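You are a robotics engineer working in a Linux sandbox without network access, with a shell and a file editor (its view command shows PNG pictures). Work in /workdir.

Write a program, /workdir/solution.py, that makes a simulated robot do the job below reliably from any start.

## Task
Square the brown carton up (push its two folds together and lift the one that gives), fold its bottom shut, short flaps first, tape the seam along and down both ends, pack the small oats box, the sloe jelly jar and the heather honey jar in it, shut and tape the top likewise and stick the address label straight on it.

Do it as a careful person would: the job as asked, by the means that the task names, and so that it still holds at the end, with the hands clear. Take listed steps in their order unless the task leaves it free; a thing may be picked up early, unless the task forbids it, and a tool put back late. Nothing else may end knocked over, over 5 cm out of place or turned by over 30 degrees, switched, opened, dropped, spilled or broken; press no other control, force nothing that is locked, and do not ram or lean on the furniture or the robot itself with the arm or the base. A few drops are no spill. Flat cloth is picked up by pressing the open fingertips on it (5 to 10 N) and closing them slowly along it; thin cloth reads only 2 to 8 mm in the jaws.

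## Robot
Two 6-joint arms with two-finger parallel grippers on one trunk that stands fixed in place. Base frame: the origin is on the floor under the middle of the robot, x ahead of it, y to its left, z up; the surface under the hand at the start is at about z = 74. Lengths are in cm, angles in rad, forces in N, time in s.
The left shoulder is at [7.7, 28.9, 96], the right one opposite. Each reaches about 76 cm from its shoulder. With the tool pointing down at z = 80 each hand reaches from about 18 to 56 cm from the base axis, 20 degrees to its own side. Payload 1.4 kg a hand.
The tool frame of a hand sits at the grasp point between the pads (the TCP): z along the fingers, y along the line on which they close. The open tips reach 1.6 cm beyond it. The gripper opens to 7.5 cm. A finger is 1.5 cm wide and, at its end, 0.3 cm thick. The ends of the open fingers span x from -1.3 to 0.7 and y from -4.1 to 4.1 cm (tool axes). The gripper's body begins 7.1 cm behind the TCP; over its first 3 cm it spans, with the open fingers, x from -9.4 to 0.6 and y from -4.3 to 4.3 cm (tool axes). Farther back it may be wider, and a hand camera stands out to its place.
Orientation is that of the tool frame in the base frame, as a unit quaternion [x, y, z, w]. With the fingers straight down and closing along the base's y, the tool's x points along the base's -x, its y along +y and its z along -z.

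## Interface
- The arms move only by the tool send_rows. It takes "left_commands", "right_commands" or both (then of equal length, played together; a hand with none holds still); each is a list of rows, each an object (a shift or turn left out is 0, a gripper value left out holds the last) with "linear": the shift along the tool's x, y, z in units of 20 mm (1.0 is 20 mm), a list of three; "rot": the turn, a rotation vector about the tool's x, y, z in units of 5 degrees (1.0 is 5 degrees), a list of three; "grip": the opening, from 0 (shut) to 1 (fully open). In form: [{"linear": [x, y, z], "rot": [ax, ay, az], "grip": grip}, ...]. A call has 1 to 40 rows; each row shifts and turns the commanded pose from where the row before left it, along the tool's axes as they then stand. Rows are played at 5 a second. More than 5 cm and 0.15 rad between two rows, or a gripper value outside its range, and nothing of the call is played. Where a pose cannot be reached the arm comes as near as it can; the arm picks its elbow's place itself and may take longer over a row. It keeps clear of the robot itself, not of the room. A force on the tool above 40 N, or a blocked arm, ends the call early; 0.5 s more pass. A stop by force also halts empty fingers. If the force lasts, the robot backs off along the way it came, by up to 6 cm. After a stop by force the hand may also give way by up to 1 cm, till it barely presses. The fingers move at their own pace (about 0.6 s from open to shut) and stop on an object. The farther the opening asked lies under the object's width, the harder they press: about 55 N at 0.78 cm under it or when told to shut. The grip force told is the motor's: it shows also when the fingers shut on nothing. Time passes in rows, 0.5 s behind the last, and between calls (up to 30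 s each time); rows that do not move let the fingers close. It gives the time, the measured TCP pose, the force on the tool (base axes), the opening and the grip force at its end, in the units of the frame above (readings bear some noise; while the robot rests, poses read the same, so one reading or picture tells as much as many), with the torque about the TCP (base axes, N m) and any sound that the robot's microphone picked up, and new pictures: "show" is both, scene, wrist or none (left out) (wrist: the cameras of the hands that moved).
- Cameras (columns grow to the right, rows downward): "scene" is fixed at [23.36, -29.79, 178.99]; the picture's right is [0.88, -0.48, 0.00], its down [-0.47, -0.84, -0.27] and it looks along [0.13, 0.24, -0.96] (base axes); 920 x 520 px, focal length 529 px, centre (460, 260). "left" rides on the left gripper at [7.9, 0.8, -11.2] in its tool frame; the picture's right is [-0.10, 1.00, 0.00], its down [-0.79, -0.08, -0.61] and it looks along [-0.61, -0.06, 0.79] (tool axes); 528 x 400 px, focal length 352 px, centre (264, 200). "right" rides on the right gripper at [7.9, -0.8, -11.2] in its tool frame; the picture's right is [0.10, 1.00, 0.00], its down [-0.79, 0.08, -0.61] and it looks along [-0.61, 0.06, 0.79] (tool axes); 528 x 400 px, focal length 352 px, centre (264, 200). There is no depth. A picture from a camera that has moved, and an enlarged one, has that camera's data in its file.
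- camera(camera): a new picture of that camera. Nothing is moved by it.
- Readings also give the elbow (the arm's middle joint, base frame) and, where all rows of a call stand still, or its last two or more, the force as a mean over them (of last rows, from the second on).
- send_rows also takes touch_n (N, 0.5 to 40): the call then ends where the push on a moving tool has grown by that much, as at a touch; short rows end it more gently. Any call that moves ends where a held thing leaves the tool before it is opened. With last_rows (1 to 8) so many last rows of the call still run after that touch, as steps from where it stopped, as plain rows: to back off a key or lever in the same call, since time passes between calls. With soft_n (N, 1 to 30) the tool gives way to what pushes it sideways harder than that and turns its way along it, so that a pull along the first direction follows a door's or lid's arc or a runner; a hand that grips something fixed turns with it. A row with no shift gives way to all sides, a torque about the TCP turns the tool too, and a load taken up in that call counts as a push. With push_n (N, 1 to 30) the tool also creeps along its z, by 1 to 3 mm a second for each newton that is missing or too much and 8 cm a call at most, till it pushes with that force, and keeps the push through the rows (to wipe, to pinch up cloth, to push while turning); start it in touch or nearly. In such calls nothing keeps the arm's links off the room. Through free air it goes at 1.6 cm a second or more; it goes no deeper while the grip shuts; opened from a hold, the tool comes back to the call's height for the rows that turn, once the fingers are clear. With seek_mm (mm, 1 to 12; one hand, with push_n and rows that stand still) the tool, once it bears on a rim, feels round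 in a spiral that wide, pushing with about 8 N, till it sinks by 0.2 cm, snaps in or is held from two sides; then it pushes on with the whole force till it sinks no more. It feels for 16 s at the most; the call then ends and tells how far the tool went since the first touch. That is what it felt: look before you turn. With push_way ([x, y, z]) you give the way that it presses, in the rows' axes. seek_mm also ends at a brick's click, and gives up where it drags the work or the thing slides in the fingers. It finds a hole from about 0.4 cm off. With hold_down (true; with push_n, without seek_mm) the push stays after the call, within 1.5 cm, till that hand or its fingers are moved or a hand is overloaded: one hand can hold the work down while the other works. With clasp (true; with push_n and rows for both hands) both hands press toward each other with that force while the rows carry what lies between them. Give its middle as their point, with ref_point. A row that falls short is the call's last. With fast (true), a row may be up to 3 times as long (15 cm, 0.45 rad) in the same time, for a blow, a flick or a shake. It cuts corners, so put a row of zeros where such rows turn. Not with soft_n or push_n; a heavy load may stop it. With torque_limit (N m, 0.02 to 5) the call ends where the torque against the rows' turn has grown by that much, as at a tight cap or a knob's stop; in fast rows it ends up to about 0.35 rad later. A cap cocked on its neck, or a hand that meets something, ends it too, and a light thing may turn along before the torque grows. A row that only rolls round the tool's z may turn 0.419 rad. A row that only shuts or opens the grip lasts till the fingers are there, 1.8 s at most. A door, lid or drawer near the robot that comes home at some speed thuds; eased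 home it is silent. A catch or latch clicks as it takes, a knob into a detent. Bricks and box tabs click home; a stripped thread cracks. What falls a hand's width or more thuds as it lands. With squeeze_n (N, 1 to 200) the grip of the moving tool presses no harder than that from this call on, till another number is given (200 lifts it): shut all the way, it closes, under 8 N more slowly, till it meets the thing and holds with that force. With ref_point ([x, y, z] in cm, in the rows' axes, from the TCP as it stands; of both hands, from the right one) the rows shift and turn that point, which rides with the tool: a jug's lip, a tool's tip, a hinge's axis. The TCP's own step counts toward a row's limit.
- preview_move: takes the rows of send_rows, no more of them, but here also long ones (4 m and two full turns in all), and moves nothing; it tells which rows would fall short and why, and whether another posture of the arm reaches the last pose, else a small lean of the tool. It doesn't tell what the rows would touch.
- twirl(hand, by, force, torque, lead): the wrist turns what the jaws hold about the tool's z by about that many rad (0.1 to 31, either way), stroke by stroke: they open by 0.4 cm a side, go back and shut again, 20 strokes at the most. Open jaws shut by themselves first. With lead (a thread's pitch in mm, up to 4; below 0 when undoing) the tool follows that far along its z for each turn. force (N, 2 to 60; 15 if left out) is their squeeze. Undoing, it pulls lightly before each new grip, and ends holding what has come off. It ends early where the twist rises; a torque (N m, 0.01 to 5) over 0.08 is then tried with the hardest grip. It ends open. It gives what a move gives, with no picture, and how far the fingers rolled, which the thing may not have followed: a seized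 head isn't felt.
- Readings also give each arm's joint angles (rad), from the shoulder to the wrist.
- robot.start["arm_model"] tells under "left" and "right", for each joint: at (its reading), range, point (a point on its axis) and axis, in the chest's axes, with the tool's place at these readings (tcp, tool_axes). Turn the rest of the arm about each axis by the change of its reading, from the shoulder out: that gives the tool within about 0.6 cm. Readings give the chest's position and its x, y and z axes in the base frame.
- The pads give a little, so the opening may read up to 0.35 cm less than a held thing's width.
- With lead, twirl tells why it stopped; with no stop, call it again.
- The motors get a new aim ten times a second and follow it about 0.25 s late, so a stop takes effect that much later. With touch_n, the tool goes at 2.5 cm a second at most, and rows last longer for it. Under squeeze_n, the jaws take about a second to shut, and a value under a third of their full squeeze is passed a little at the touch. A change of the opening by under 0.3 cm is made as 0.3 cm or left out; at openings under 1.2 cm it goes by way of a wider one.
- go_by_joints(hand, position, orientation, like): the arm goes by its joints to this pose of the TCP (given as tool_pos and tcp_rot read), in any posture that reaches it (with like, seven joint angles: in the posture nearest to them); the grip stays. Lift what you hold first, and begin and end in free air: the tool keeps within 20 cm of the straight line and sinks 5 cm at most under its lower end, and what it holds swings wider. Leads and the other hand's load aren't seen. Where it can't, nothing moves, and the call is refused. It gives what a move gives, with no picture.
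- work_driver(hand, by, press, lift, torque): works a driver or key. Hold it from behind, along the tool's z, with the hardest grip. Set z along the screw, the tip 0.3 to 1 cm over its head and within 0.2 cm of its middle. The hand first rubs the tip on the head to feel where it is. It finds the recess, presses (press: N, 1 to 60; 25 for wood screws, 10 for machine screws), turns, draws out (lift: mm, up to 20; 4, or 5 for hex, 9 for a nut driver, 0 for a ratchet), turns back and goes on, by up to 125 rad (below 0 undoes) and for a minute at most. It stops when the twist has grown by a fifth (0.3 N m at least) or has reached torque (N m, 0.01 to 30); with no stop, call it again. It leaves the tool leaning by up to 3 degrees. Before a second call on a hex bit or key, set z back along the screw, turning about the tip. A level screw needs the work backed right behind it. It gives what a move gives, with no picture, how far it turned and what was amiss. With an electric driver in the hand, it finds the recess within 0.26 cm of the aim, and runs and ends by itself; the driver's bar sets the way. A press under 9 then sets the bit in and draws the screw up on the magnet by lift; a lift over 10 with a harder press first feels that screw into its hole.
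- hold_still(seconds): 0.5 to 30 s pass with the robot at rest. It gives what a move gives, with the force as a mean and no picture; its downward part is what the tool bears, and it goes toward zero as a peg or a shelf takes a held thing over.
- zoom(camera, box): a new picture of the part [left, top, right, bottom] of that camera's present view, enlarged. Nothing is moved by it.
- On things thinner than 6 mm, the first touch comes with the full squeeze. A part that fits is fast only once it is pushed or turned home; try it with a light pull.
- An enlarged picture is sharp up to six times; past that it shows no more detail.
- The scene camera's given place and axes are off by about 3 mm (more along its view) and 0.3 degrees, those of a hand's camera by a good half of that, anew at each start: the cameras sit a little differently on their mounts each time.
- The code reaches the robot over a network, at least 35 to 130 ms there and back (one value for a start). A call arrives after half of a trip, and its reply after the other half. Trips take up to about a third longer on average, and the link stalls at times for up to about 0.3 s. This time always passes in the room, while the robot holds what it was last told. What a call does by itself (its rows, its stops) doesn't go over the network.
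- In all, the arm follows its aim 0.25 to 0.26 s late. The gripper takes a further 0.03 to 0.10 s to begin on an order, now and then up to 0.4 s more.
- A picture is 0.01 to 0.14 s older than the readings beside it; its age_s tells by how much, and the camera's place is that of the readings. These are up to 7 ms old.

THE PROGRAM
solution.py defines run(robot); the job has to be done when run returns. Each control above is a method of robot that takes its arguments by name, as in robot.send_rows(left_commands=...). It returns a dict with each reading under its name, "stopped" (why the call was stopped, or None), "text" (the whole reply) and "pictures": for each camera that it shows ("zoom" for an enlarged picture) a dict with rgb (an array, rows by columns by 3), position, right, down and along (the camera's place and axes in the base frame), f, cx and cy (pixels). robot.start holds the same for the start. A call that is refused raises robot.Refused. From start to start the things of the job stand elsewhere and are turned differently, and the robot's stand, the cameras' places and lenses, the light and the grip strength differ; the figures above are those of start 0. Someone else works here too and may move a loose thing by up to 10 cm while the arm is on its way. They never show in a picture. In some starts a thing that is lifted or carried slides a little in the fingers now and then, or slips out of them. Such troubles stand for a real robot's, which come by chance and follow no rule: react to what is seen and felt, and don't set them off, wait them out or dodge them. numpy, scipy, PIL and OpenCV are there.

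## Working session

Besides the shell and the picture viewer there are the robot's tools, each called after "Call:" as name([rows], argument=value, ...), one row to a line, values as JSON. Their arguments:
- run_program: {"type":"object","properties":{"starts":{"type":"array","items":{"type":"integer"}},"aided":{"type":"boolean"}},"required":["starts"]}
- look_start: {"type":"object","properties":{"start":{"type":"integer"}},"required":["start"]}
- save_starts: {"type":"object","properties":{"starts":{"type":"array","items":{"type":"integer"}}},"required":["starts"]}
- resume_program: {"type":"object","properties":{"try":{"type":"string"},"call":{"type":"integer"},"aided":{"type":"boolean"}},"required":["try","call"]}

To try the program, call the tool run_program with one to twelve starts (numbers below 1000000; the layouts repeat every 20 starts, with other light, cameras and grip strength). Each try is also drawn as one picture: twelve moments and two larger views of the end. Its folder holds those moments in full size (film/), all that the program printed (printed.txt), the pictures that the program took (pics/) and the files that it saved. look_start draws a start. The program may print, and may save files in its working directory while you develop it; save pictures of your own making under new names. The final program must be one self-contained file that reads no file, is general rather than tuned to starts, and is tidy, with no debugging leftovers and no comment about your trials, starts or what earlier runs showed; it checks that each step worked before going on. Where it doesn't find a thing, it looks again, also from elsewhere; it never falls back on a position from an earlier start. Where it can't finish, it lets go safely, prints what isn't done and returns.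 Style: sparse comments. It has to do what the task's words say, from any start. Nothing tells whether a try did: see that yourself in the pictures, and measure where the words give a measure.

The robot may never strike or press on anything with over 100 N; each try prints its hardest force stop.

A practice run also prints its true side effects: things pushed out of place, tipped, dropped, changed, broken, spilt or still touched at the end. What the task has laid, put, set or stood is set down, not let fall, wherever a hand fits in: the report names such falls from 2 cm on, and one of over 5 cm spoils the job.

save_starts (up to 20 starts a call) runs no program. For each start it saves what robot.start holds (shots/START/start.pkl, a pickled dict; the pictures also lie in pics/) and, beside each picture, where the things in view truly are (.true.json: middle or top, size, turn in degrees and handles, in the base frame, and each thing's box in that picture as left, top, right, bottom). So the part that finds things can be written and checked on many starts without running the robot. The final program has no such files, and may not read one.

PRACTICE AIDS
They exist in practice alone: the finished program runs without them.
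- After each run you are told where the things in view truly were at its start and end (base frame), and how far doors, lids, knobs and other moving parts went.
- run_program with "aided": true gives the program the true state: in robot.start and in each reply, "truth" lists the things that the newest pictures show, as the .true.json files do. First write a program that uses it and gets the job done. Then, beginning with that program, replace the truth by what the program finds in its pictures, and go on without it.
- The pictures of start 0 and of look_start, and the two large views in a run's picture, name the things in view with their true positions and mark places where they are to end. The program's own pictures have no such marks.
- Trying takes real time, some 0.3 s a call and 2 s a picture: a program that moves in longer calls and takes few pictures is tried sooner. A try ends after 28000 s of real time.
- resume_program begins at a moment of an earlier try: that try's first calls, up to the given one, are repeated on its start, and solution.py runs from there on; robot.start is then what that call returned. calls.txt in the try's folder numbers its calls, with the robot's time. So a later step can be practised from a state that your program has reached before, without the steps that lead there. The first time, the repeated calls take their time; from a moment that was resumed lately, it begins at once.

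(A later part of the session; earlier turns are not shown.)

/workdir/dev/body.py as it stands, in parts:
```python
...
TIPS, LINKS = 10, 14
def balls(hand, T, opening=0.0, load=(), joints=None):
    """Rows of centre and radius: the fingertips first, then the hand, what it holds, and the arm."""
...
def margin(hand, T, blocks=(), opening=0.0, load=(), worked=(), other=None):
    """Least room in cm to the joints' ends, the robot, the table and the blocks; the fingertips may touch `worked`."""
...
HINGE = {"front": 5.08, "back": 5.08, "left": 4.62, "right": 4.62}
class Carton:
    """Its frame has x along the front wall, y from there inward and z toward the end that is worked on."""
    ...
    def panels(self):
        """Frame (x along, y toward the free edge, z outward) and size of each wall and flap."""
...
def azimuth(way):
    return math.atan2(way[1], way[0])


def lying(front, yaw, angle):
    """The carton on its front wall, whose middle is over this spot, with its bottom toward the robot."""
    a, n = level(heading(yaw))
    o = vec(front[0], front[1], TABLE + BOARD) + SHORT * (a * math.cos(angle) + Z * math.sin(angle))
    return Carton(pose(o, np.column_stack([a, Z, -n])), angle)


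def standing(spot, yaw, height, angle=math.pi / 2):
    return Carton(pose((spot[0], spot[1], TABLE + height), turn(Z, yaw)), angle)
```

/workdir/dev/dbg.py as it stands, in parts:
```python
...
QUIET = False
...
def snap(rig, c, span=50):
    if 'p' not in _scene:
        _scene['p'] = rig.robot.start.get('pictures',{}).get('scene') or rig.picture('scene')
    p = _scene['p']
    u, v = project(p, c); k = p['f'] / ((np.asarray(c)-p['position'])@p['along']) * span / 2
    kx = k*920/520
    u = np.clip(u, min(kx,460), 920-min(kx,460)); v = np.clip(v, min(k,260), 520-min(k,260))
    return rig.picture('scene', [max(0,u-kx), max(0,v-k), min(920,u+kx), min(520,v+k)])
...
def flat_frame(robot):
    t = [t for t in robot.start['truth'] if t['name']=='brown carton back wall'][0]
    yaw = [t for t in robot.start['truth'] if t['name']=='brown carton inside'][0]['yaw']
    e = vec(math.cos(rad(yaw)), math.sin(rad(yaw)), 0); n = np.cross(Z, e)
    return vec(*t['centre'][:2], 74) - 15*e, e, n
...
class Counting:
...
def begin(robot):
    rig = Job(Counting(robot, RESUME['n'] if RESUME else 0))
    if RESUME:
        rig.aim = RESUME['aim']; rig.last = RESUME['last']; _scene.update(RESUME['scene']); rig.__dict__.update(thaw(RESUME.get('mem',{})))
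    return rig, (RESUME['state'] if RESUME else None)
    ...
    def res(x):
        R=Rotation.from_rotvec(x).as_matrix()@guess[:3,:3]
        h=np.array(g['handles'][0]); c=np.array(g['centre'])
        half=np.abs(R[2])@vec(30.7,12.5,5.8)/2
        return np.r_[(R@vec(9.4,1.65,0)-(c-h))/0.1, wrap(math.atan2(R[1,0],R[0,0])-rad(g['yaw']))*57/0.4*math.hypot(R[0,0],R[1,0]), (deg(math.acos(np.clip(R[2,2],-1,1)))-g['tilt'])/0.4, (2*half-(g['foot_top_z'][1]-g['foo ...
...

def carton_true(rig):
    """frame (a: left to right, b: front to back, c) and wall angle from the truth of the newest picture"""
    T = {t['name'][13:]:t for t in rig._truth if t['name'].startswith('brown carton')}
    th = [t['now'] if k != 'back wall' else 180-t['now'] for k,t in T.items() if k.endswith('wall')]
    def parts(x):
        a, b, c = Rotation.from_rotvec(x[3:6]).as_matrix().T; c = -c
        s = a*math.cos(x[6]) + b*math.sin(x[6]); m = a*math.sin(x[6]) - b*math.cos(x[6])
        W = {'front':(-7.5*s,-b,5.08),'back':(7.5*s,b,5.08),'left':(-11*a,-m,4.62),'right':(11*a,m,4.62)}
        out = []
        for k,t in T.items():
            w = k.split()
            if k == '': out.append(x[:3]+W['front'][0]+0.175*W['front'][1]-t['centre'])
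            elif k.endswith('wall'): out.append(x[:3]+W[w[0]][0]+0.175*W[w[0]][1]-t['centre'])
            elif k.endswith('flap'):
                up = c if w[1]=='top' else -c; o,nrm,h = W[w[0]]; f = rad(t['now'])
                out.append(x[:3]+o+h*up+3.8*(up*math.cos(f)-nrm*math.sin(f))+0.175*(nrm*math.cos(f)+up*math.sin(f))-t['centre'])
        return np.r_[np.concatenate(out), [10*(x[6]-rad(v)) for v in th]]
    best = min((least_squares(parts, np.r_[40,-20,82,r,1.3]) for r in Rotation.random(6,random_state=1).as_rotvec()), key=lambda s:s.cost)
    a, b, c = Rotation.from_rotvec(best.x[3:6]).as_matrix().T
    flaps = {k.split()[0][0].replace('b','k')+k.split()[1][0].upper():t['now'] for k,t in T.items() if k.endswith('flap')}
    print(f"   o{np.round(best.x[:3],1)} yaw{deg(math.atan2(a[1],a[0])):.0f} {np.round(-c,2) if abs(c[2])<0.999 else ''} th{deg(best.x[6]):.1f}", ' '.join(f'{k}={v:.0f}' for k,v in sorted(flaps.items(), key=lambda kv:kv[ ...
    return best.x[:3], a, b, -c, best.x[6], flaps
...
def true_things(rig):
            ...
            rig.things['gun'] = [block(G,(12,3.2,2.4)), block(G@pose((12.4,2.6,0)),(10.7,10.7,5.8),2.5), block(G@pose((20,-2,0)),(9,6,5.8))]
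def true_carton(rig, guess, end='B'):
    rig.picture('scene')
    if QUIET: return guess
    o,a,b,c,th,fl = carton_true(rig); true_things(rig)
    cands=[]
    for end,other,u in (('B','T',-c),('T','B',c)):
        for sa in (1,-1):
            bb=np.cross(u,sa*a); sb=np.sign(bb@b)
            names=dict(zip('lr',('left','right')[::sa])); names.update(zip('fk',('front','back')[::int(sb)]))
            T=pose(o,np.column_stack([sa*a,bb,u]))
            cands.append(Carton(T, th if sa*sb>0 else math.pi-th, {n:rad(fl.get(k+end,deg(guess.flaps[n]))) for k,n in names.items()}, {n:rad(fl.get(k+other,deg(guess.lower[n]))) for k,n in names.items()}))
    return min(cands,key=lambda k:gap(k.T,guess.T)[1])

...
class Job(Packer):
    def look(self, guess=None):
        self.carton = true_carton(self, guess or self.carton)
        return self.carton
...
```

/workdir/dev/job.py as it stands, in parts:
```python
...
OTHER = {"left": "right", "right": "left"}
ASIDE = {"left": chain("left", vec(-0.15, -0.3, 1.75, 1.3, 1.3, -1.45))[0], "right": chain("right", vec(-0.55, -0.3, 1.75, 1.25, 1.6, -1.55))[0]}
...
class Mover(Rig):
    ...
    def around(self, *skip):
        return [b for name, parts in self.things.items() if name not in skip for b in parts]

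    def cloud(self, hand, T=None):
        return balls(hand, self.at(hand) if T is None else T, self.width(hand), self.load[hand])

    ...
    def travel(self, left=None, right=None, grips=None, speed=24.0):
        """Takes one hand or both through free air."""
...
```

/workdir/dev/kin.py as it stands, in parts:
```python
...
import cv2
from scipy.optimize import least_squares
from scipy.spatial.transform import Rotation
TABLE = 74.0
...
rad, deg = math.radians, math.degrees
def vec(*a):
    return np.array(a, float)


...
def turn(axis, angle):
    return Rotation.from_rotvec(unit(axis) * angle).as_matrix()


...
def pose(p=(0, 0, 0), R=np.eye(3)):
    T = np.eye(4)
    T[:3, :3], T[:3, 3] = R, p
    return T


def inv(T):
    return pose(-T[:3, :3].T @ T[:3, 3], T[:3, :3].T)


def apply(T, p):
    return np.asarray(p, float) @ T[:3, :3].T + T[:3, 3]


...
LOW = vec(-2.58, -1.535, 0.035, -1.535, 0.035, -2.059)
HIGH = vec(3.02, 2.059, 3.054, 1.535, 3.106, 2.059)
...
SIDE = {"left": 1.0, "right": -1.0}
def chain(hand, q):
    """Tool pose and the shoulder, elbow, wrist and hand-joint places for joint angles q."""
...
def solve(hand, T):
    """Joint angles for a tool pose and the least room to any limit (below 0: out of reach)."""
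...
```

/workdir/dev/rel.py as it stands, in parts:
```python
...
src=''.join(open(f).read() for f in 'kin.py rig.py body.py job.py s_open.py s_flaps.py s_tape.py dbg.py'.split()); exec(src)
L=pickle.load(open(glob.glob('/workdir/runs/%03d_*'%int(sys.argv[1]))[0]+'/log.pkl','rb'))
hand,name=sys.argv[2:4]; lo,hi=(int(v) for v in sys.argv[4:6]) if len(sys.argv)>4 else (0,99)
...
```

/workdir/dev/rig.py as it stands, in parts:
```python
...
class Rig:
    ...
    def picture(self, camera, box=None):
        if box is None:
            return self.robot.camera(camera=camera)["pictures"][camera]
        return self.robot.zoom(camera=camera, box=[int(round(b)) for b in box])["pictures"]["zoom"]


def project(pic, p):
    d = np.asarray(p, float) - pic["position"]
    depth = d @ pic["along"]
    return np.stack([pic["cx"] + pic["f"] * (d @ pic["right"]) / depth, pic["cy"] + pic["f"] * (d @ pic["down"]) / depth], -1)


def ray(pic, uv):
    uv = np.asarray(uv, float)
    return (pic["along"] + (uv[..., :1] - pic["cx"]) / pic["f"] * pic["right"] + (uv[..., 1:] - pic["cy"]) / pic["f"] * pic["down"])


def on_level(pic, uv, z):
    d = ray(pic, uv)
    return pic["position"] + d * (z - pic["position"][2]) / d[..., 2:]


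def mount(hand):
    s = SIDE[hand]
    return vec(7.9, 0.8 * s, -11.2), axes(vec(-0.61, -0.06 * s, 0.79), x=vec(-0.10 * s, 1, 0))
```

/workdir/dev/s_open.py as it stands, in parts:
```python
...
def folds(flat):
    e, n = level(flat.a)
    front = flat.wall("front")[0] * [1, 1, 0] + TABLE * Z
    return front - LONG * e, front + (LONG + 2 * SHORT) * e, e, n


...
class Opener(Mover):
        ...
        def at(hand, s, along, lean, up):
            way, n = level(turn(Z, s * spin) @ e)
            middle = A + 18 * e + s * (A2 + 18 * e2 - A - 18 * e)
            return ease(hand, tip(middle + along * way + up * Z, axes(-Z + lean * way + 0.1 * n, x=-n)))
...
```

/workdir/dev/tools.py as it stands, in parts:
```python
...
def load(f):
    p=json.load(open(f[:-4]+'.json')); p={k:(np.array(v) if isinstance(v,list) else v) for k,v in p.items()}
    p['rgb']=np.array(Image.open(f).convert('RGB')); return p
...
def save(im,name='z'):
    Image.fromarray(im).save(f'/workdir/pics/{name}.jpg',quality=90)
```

View /workdir/pics/z.jpg

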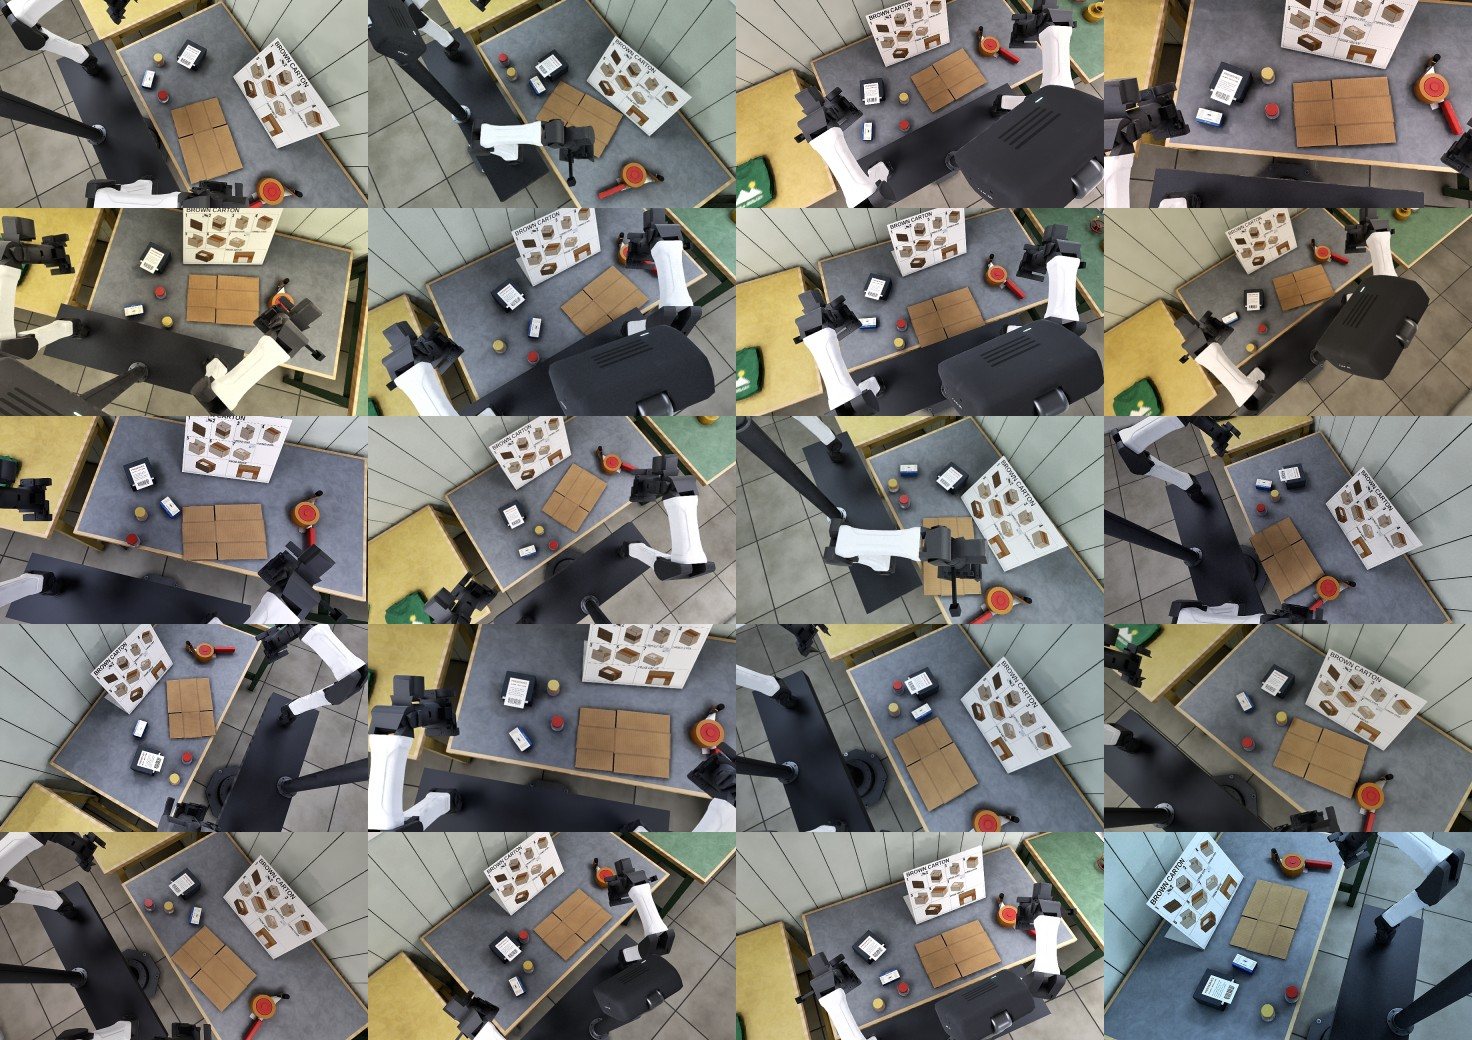

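```bash
cd /workdir/dev; cat > v1.py <<'E'
exec(open('/workdir/dev/tools.py').read())
for run in ('086_start27','002_start8','003_start8'):
  fs=sorted(glob.glob(f'/workdir/runs/{run}/pics/*.png'))
  for cam in ('scene','zoom','left','right'):
    out=[]
    F=[f for f in fs if f.endswith(cam+'.png')]
    for f in F[::max(1,len(F)//5)]:
        p=load(f); l=np.log(cv2.blur(p['rgb'].astype(np.float32),(5,5))+8)
        v,u=np.mgrid[0:l.shape[0]:4,0:l.shape[1]:4]; uv=np.stack([u,v],-1).astype(float); q=on_level(p,uv,74.)
        ok=(q[...,0]>26)&(q[...,0]<75)&(q[...,1]>-70)&(q[...,1]<35)&(ray(p,uv)[...,2]<0)
        L=l[v[ok],u[ok]]; L=L[(L[:,1]>np.log(75))&(L[:,1]<np.log(170))]
        if len(L)<50: continue
        w=L[:,0]-L[:,2]; k=w<np.percentile(w,15)+0.12; m=np.median(L[k],0); m2=np.median(L[(w>m[0]-m[2]+0.5)],0) if (w>m[0]-m[2]+0.5).sum()>30 else m
        out.append(f'{m[0]-m[1]:5.2f} {m[1]-m[2]:5.2f} {np.exp(m[1]):3.0f} c{m2[0]-m2[1]-m[0]+m[1]:4.2f} {m2[1]-m2[2]-m[1]+m[2]:4.2f}')
    print(run,cam,' | '.join(out))
E
python3 v1.py; cat ../runs/086_start27/pics/505_zoom.json; python3 -c "
import pickle;s=pickle.load(open('/workdir/shots/3/start.pkl','rb'));print(s.keys(),s['pictures']['left'].keys(),s['left_joint_angles'] if 'left_joint_angles' in s else '');print(s['text'])"
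```

```text
086_start27 scene -0.03 -0.03 145 c0.38 0.56 | -0.03 -0.03 148 c0.36 0.40 | -0.03 -0.03 147 c0.37 0.43 | -0.03 -0.03 147 c0.37 0.44 | -0.03 -0.03 149 c0.40 0.32 | -0.03 -0.03 148 c0.37 0.33 | -0.03 -0.03 145 c0.35 0.41
086_start27 zoom -0.03 -0.03 140 c0.34 0.76 | -0.03 -0.03 129 c0.34 0.43 | -0.03 -0.03 135 c0.32 0.42 | -0.03 -0.03 139 c0.29 0.40 | -0.03 -0.03 129 c0.32 0.39
086_start27 left -0.02 -0.08 151 c0.24 0.37 |  0.02 -0.00 139 c0.23 0.31 |  0.01 -0.07 101 c0.26 0.38 | -0.02 -0.08  98 c0.28 0.39 | -0.02 -0.07  97 c0.28 0.38 |  0.03 -0.04  97 c0.23 0.35 | -0.02 -0.08  85 c0.27 0.37
086_start27 right 
002_start8 scene -0.04 -0.14 119 c0.29 0.41
002_start8 zoom -0.04 -0.13 103 c0.32 0.46 | -0.04 -0.13 104 c0.32 0.47 | -0.04 -0.14 113 c0.30 0.40 | -0.04 -0.14 107 c0.47 0.73
002_start8 left -0.04 -0.11 113 c0.29 0.42
002_start8 right -0.01 -0.12 103 c0.28 0.40
003_start8 scene -0.04 -0.14 119 c0.29 0.41
003_start8 zoom -0.03 -0.14 124 c0.29 0.44 | -0.04 -0.14 113 c0.26 0.40 | -0.04 -0.14 112 c0.28 0.40
003_start8 left -0.04 -0.11 113 c0.29 0.42
003_start8 right -0.01 -0.12 103 c0.28 0.40 | -0.00 -0.08 107 c0.28 0.38
{"position": [8.35, 21.7, 181.85], "right": [-0.6289, -0.7775, 0.0], "down": [-0.7447, 0.6023, -0.2875], "along": [0.2236, -0.1808, -0.9578], "f": 2235.2, "cx": 192.1, "cy": 420.2, "age_s": 0.09}dict_keys(['stopped', 'text', 'time', 'left_tool_pos', 'left_tcp_rot', 'left_contact_force', 'left_ft_torque', 'left_width', 'left_grip_force', 'left_joint angles', 'left_elbow', 'right_tool_pos', 'right_tcp_rot', 'right_contact_force', 'right_ft_torque', 'right_width', 'right_grip_force', 'right_joint angles', 'right_elbow', 'chest position', 'chest axes', 'pictures', 'arm_model']) dict_keys(['position', 'right', 'down', 'along', 'f', 'cx', 'cy', 'age_s',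 'rgb']) 
time: 0.0
left_tool_pos: [30.14, 13.96, 96.73]
left_tcp_rot: [0.003, 1.0, -0.005, -0.001]
left_contact_force: [-0.3, -0.7, 0.2]
left_ft_torque: [-0.02, 0.0, -0.01]
left_width: 7.5
left_grip_force: 0.1
left_joint angles: [0.508, 0.209, 0.0, 1.644, 1.285, 1.562, 0.503]
left_elbow: [12.61, 26.3, 121.8]
right_tool_pos: [25.3, -10.04, 102.37]
right_tcp_rot: [0.002, 1.0, 0.005, -0.001]
right_contact_force: [0.4, 1.7, 0.9]
right_ft_torque: [0.0, 0.02, 0.01]
right_width: 7.5
right_grip_force: 0.0
right_joint angles: [0.695, 0.152, 0.0, 1.489, 1.496, 1.562, 0.698]
right_elbow: [10.61, -26.21, 122.1]
chest position: [0.02, -0.01, 96.0]
chest axes: [[1.0, -0.0004, 0.0], [0.0004, 1.0, 0.0], [0.0, 0.0, 1.0]]
```

```bash
cd /workdir/dev; cat > see.py <<'E'


# ---------------------------------------------------------------- seeing

def ramp(value, low, high):
    return np.clip((value - low) / (high - low), 0, 1)


def pixels(pic, step=1):
    v, u = np.mgrid[0:pic["rgb"].shape[0]:step, 0:pic["rgb"].shape[1]:step]
    return np.stack([u, v], -1) + 0.5


def table_colour(pic):
    """The commonest colour, warm ones aside, where the table must be."""
    uv = pixels(pic, 3)
    x, y, _ = np.moveaxis(on_level(pic, uv, TABLE), -1, 0)
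    log = np.log(cv2.blur(pic["rgb"].astype(np.float32), (5, 5))[::3, ::3] + 1)
    log = log[(x > 30) & (x < 75) & (y > -65) & (y < 35) & (ray(pic, uv)[..., 2] < 0) & (log[..., 1] > 4.1) & (log[..., 1] < 5.2)]
    warm = log[:, 0] - log[:, 2]
    return np.exp(np.median(log[warm < np.percentile(warm, 20) + 0.1], 0))


class View:
    """A picture with its colours measured against the table's, and the balls that hide things in it."""

    def __init__(self, pic, grey, hiding):
        self.pic, self.eye, self.hiding = pic, pic["position"], hiding
        log = np.log(cv2.GaussianBlur(pic["rgb"].astype(np.float32), (0, 0), 0.8) / grey.astype(np.float32) + 0.05)
        self.light, self.red, self.yellow = log[..., 1], log[..., 0] - log[..., 1], log[..., 1] - log[..., 2]
        self.brown = ramp(self.red + self.yellow, 0.12, 0.55)

    def read(self, layer, uv):
        return map_coordinates(layer, [uv[..., 1] - 0.5, uv[..., 0] - 0.5], order=1, mode="nearest")

    def clear(self, uv, depth, border=3):
        """Whether these pixels are in the picture and free of the arms up to that depth."""
        d = ray(self.pic, uv)
        length = np.linalg.norm(d, axis=-1)
        centres = self.hiding[:, :3] - self.eye
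        along = d @ centres.T / length[:, None]
        hidden = ((centres ** 2).sum(1) - along ** 2 < self.hiding[:, 3] ** 2) & (along > 0) & (along - self.hiding[:, 3] < (depth * length)[:, None])
        return ~hidden.any(1) & (uv > border).all(1) & (uv < vec(*self.light.shape[::-1]) - border).all(1)

    def cast(self, uv, frames, sizes):
        """Depth of the first box behind each pixel, and which it is (-1: none)."""
        d = ray(self.pic, uv) @ frames[:, :3, :3] + 1e-9
        o = np.einsum("nj,njk->nk", self.eye - frames[:, :3, 3], frames[:, :3, :3])[:, None]
        middle, half = -o / d, sizes[:, None] / 2 / np.abs(d)
        near, far = (middle - half).max(-1), (middle + half).min(-1)
        depth = np.where((near < far) & (near > 0), near, np.inf)
        return depth.min(0), np.where(np.isfinite(depth.min(0)), depth.argmin(0), -1)

    def outline(self, frames, sizes):
        """Places on the boxes' common outline: box, place on it, pixel, outward normal and pixels to a cm."""
        box, local, way = [], [], []
        for i, size in enumerate(sizes):
            for k in np.flatnonzero(size > 1):
                for signs in itertools.product((-0.5, 0.5), repeat=2):
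                    for s in (np.arange(n := int(size[k] / 1.2)) + 0.5) / n - 0.5:
                        box.append(i), local.append((*signs[:k], s, *signs[k:]) * size), way.append(frames[i, :3, k])
        box, local = np.array(box), np.array(local)
        p = placed(frames[box], local)
        depth = np.maximum((p - self.eye) @ self.pic["along"], 1)
        uv, scale = project(self.pic, p), self.pic["f"] / depth
        normal = (project(self.pic, p + 0.1 * np.array(way)) - uv) @ vec((0, 1), (-1, 0))
        length = np.linalg.norm(normal, axis=1)
        normal /= length[:, None] + 1e-9
        empty = lambda cm, keep: self.cast((uv + cm * scale[:, None] * normal)[keep], frames, sizes)[1] < 0
        keep = np.flatnonzero((depth > 4) & (length > 0.03 * scale) & self.clear(uv, depth))
        one, other = empty(0.03, keep), empty(-0.03, keep)
        normal[keep[other]] *= -1
        keep = keep[one != other]
        keep = keep[empty(0.6, keep)]
        keep = keep[~empty(-0.5, keep)]
        return box[keep], local[keep], uv[keep], normal[keep], scale[keep]

    def steps(self, layer, uv, normal, scale, reach):
        """How far out, in cm, the layer steps down best, and by how much."""
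        cm = np.linspace(-reach - 0.5, reach + 0.5, 61)
        along = uv[:, None] + (scale[:, None] * cm)[..., None] * normal[:, None]
        n = max(2, round(0.45 / (cm[1] - cm[0])))
        taper = np.arange(n, 0, -1) / (n * (n + 1) / 2)
        fall = correlate1d(self.read(layer, along), np.r_[taper[::-1], 0, -taper], axis=1, mode="nearest")
        best = (fall - 0.3 * (cm / (reach + 0.5)) ** 2).argmax(1).clip(1, 59)
        a, b, c = (fall[np.arange(len(uv)), best + k] for k in (-1, 0, 1))
        return cm[best] + (cm[1] - cm[0]) * np.clip((c - a) / (2 * np.maximum(2 * b - a - c, 1e-3)), -1, 1), b


def placed(frames, local):
    return np.einsum("nij,nj->ni", frames[:, :3, :3], local) + frames[:, :3, 3]


def fit(views, shape, start, spread, layer="brown", reaches=(3, 2, 1.2, 0.7, 0.4), expected=None):
    """Moves the boxes that shape(x) gives onto the outlines in the views.
    Gives x, its information matrix and the share of the outline that was met."""
    x, expected, prior = np.array(start, float), start if expected is None else expected, np.diag(1 / np.square(spread))
    for reach in reaches:
        frames, sizes = shape(x)
        nudged = [shape(x + 1e-3 * d)[0] for d in np.eye(len(x))]
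        J, miss, strength = [], [], []
        for view in views:
            box, local, uv, normal, scale = view.outline(frames, sizes)
            off, fall = view.steps(getattr(view, layer), uv, normal, scale, reach)
            J.append(np.column_stack([((project(view.pic, placed(F[box], local)) - uv) * normal).sum(1) / scale / 1e-3 for F in nudged]))
            miss.append(off), strength.append(ramp(fall, 0.15, 0.5))
        J, miss, strength = np.vstack(J), np.concatenate(miss), np.concatenate(strength)
        step = np.zeros(len(x))
        for width in reach * vec(1, 0.6, 0.4, 0.3):
            weight = strength / (1 + ((miss - J @ step) / width) ** 2) ** 2 / (0.25 + reach / 3) ** 2
            known = J.T @ (weight[:, None] * J)
            step = np.linalg.solve(known + prior, J.T @ (weight * miss) + prior @ (expected - x))
        x += step
    return x, known, (strength * (np.abs(miss - J @ step) < 0.25)).sum() / (len(miss) + 3)


def boxes(parts):
    return tuple(np.array(column) for column in zip(*parts))
E
sed -i 's/^from scipy.optimize import least_squares/from scipy.ndimage import correlate1d, map_coordinates\nfrom scipy.optimize import least_squares/' kin.py
cat > ptools.py <<'E'
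exec(open('/workdir/dev/tools.py').read())
for _f in ('body','job','see'): exec(open(f'/workdir/dev/{_f}.py').read())
import pickle, time, io, contextlib
_d=open('/workdir/dev/dbg.py').read(); QUIET=False
exec(_d[_d.index('def carton_true'):_d.index('def spy')]); exec(_d[_d.index('def true_carton'):_d.index('def why')].replace("rig.picture('scene')","pass").replace('; true_things(rig)',''))
def logged(run):
    d=glob.glob('/workdir/runs/%03d_*'%run)[0]; L=pickle.load(open(d+'/log.pkl','rb'))
    fs=sorted(glob.glob(d+'/pics/*.png'),key=lambda f:int(os.path.basename(f).split('_')[0]))[-len(L):]
    return list(zip(fs,L))
class _T: pass
def truly(l,guess=None):
    r=_T(); r._truth=l['truth']
    with contextlib.redirect_stdout(io.StringIO()): return true_carton(r,guess or standing((35,-10),rad(-80),12))
def arms(l,grow=1.3,own=None):
    return np.vstack([balls(h,l[h],l['last'][h+'_width'])[:-LINKS-3 if h==own else None]+vec(0,0,0,0.3 if h==own else grow) for h in SIDE])
def draw(view,shape,x,layer='brown',k=1):
    im=cv2.resize(view.pic['rgb'],None,fx=k,fy=k,interpolation=cv2.INTER_CUBIC)
    box,local,uv,n,sc=view.outline(*shape(x)); off,fall=view.steps(getattr(view,layer),uv,n,sc,0.5)
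    for p,o,f in zip(uv,off,fall): cv2.circle(im,(int(p[0]*k),int(p[1]*k)),2,(0,255,0) if f>0.3 and abs(o)<0.25 else (255,0,255),-1)
    return im
def grid(ims,cols,w):
    h=int(w*ims[0].shape[0]/ims[0].shape[1]); ims=[cv2.resize(i,(w,h),interpolation=cv2.INTER_AREA) for i in ims]
    while len(ims)%cols: ims.append(0*ims[0])
    save(np.vstack([np.hstack(ims[i:i+cols]) for i in range(0,len(ims),cols)]))
def remote(view,c,span=44,n=400):
    u,v=project(view.pic,c); k=view.pic['f']/((c-view.eye)@view.pic['along'])*span/2
    return lambda im,z=1: cv2.warpAffine(im,np.array([[n/2/k/z,0,n/2-u*n/2/k],[0,n/2/k/z,n/2-v*n/2/k]]),(n,n),flags=cv2.INTER_AREA)
E
cat > v1.py <<'E'
exec(open('/workdir/dev/ptools.py').read())
rng=np.random.default_rng(0); ims=[]
for run in (68,80):
  LL=[(f,l) for f,l in logged(run) if l['cam']=='scene']; grey=table_colour(load('/workdir/runs/068_start27/pics/000_scene.png'))
  for f,l in LL[::3]:
    c=truly(l)
    if c.u[2]<0.99: continue
    v=View(load(f),grey,arms(l))
    made=lambda x:Carton(pose((x[0],x[1],c.o[2]),turn(Z,x[2])),x[3],dict(zip(HINGE,x[4:])),c.lower)
    shape=lambda x:boxes(made(x).panels().values())
    t=np.r_[c.o[:2],azimuth(c.a),c.angle,[c.flaps[n] for n in HINGE]]
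    x0=t+rng.normal(0,1,8)*vec(1.2,1.2,0.08,0.03,.1,.1,.1,.1); t0=time.time()
    x,H,share=fit([v],shape,x0,vec(2,2,0.15,0.05,.15,.15,.15,.15))
    print(os.path.basename(f)[:3],(x-t)[:2],np.degrees(x-t)[2:].round(0),np.degrees(t[3:]).round(0),'share %.2f sd'%share,np.sqrt(np.diag(np.linalg.inv(H+np.diag(1/vec(2,2,0.15,0.05,.15,.15,.15,.15)**2))))[:2],'%.2fs'%(time.time()-t0))
    ims.append(remote(v,c.o)(draw(v,shape,x,k=2),2))
grid(ims[:24],6,250)
E
python3 v1.py
```

```text
036 [ 0.05 -0.24] [-0.  1. -4.  8. 12. -3.] [57.  0. 11.  1. -4.] share 0.53 sd [0.14 0.24] 0.05s
047 [-0.29 -0.19] [ -0.   0. -13.  -3.  -7.  -4.] [135.  -3.   0.   1.   6.] share 0.64 sd [0.61 0.28] 0.05s
061 [-0.19 -0.55] [ 1.  2. -1.  2. -0.  2.] [79. -0.  0.  1.  0.] share 0.83 sd [0.46 0.44] 0.05s
081 [-0.35 -0.01] [ 1. -2.  1.  3. -6. -1.] [ 89.  -3.   0. 167.  95.] share 0.86 sd [0.14 0.17] 0.06s
091 [-0.39 -0.07] [ 1. -1. -1.  1.  4.  9.] [88. -1.  2. 94. 95.] share 0.69 sd [0.19 0.14] 0.06s
098 [-0.37  0.07] [ 0. -0.  3. -2.  8. 10.] [90. 47. 12. 89. 95.] share 0.75 sd [0.14 0.2 ] 0.05s
104 [-0.43 -0.1 ] [ 1. -2. -0.  4. -7.  3.] [89. 90. 30. 90. 95.] share 0.87 sd [0.09 0.15] 0.06s
110 [-0.41 -0.07] [ 1. -2. -3. -7. 10. -3.] [88. 90. 80. 90. 95.] share 0.77 sd [0.11 0.23] 0.05s
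115 [-0.48 -0.05] [  1.  -0.   4. -13.   0.   4.] [88. 90. 90. 92. 95.] share 0.93 sd [0.12 0.21] 0.05s
131 [-0.47 -0.08] [ 1. -1. -4.  7.  0. 11.] [88. 90. 90. 95. 95.] share 0.90 sd [0.1  0.13] 0.06s
137 [-0.37 -0.22] [ 1. -3. -7.  4.  3.  7.] [88. 90. 90. 95. 95.] share 0.75 sd [0.11 0.26] 0.06s
145 [-0.46 -0.01] [ 1. -0. -2. -4.  1.  6.] [88. 90. 90. 94.  0.] share 0.81 sd [0.1  0.14] 0.06s
151 [-0.51  0.09] [ 0. -3.  3.  6. -1. -6.] [88. 90. 90. 94.  0.] share 0.71 sd [0.09 0.15] 0.06s
165 [-0.53  0.04] [ -1.   0. -10.   3.  -3.   1.] [88. 90. 90. 94. 95.] share 0.86 sd [0.21 0.14] 0.07s
176 [-0.43 -0.03] [ 1. -1.  8.  6.  5.  7.] [88. 90. 90. 95. 93.] share 0.83 sd [0.12 0.14] 0.06s
191 [-0.48  0.16] [ 1. -1. -2. -3. -8.  1.] [88. 90. 90. 95. 93.] share 0.69 sd [0.13 0.25] 0.06s
199 [-0.48  0.09] [ 1. -1.  2.  8. -0.  6.] [88. 90. 90. 95. 92.] share 0.86 sd [0.1  0.13] 0.06s
205 [-0.53  0.09] [1. 0. 2. 3. 2. 2.] [88. 90. 90. 95. 92.] share 0.82 sd [0.1  0.12] 0.07s
216 [-0.57  0.06] [ 1. -1. -5.  5. -1.  0.] [88. 90. 90.  0. 92.] share 0.79 sd [0.1  0.11] 0.07s
356 [-0.34 -0.09] [  1.  -2.   2.   1.  -7. -14.] [92. -7. -7. 92. 91.] share 0.65 sd [0.16 0.12] 0.06s
363 [ 0.22 -0.33] [-2. -1. 10.  6.  0. -9.] [92. 43.  0. 92. 89.] share 0.48 sd [0.27 0.39] 0.06s
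371 [-0.44 -0.07] [ 1. -1.  5.  2.  4. -1.] [92. 90. 30. 92. 90.] share 0.62 sd [0.1  0.14] 0.06s
377 [-0.38 -0.1 ] [ 1. -1. -1. -6.  4. -1.] [92. 90. 79. 92. 90.] share 0.50 sd [0.14 0.26] 0.05s
382 [-0.26 -0.46] [  1.   2.   2.  -3. -11.  -7.] [92. 90. 90. 92. 90.] share 0.53 sd [0.22 0.37] 0.05s
396 [ 0.17 -0.  ] [-2.  2. -6. -4. -3.  3.] [92. 90. 90. 92. 90.] share 0.51 sd [0.12 0.17] 0.06s
402 [ 0.24 -0.01] [-2.  2.  5. -3.  1. -7.] [92. 90. 90. 92. 90.] share 0.42 sd [0.15 0.28] 0.06s
410 [-0.42 -0.21] [ 1.  0. -4.  3. -1.  3.] [92. 90. 90. 92. 90.] share 0.52 sd [0.13 0.14] 0.07s
416 [-0.32 -0.39] [  2.   2.   3. -12.  -3.   4.] [92. 90. 90. 92. 90.] share 0.44 sd [0.15 0.19] 0.06s
426 [-0.43 -0.11] [ 1. -1. -3. -6. -4. -8.] [92.  0.  0. 92. 90.] share 0.22 sd [0.18 0.15] 0.07s
```

View /workdir/pics/z.jpg

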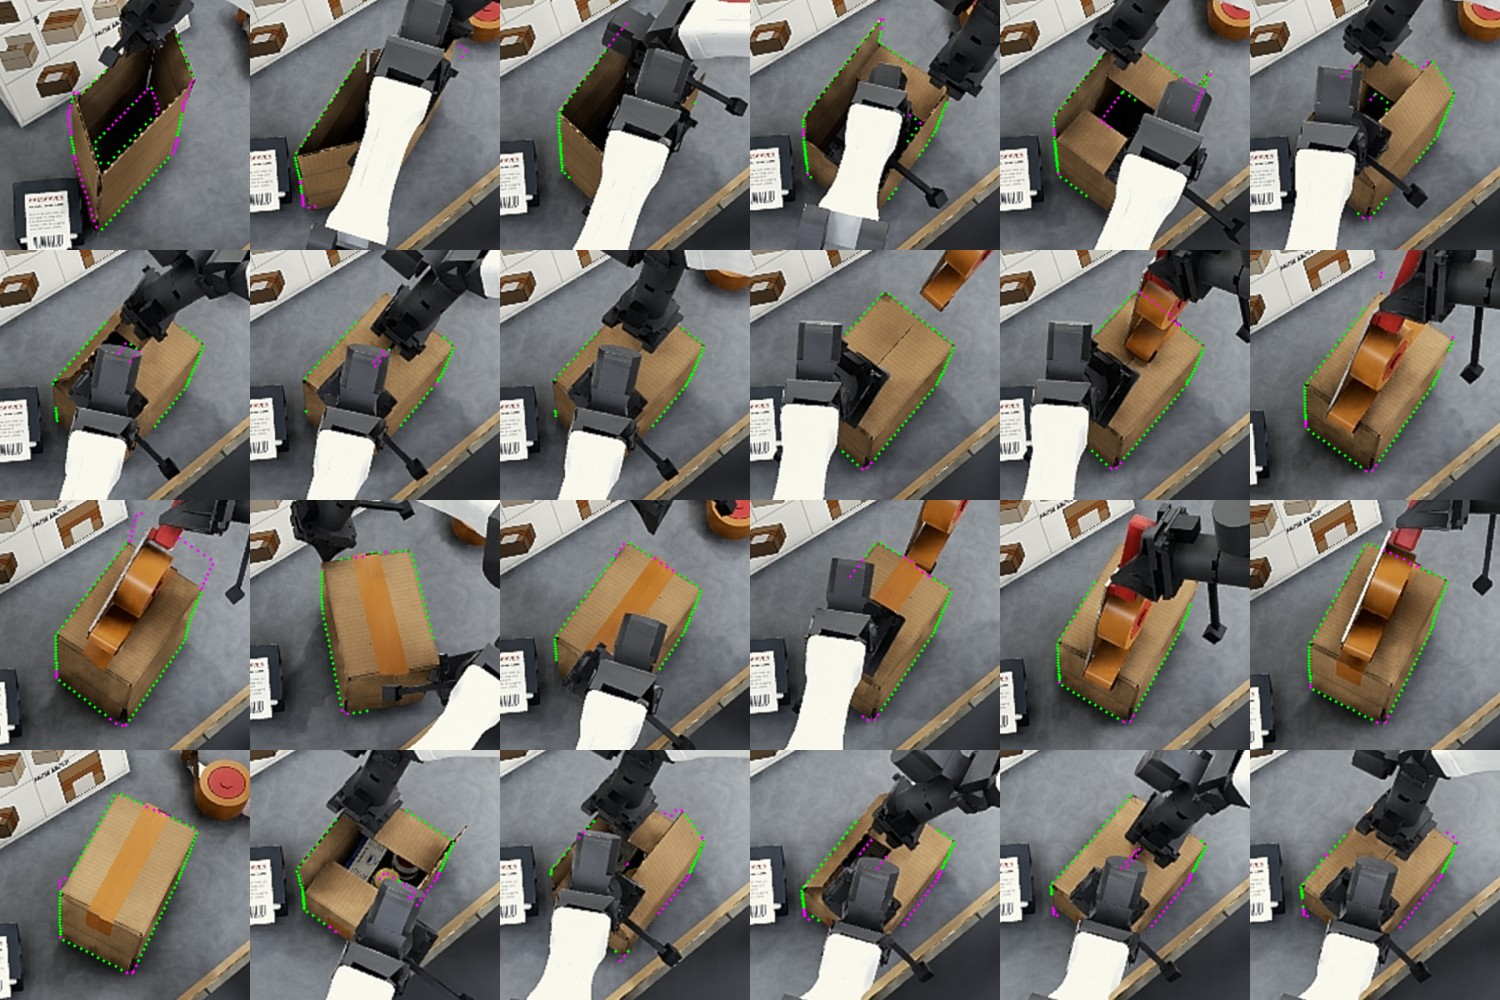

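```bash
cd /workdir/dev; cat > b.sh <<'E'
cd /workdir/dev; [ -n "$2" ] && python3 res.py $2 $3; ./build.sh kin.py rig.py body.py job.py see.py s_open.py s_flaps.py s_tape.py s_pack.py dbg.py $([ -n "$2" ] && echo resume.py) $1
E
cat > e31.py <<'E'
def hand_pic(hand,T):
    p,R=mount(hand); R=T[:3,:3]@R
    return dict(position=apply(T,p),right=R[:,0],down=R[:,1],along=R[:,2],f=352,cx=264,cy=200)
def run(robot):
    rig, st = begin(robot)
    c,e,n=flat_frame(robot); true_things(rig); rig.carton=lying(c,azimuth(e),rad(2))
    rig.travel(**ASIDE,grips={'left':0,'right':0}); rig.look(); rig.picture('left'); rig.picture('right')
    A,C,e,n=folds(rig.carton); mid=(A+C)/2
    pts=vec(*[mid+s*e+t*n for s,t in itertools.product((-18.5,-9,0,9,18.5),(-12.5,-6,0,6,12.5)) if abs(s)==18.5 or abs(t)==12.5])
    luck=np.random.default_rng(1)
    for h in SIDE:
        found=[]; other=rig.cloud(OTHER[h])
        for _ in range(60000):
            q=luck.uniform(LOW+0.15,HIGH-0.15); q[0]=luck.uniform(-0.5,1.4); q[1]=luck.uniform(-0.6,0.9); q[2]=luck.uniform(0.7,2.4)
            T=chain(h,q)[0]
            if not 86<T[2,3]<112 or T[2,2]>0: continue
            p=hand_pic(h,T); uv=project(p,pts); ok=((pts-p['position'])@p['along']>5)&(uv>12).all(1)&(uv<(516,290)).all(1)
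            if ok.mean()<0.74 or np.linalg.norm(p['position']-mid)>50 or abs(solve(h,T)[0]-q).max()>0.01 or margin(h,T,rig.around(),other=other)<3: continue
            found.append(q)
            if len(found)>=120: break
        chosen=[found[0]]
        while len(chosen)<min(18,len(found)): chosen.append(max(found,key=lambda q:min(np.linalg.norm(q-k) for k in chosen)))
        q=solve(h,rig.at(h))[0]; print(h,len(found))
        while chosen:
            q=chosen.pop(int(np.argmin([np.linalg.norm(q-k) for k in chosen])))
            rig.travel(**{h:chain(h,q)[0]}); rig.picture(h)
        rig.travel(**{h:ASIDE[h]})
E
./b.sh e31.py; time python3 mock.py 7
```

```text
built
left 120
right 57
mock time 83 calls 78
real	0m19.940s
user	0m19.945s
sys	0m0.059s
```

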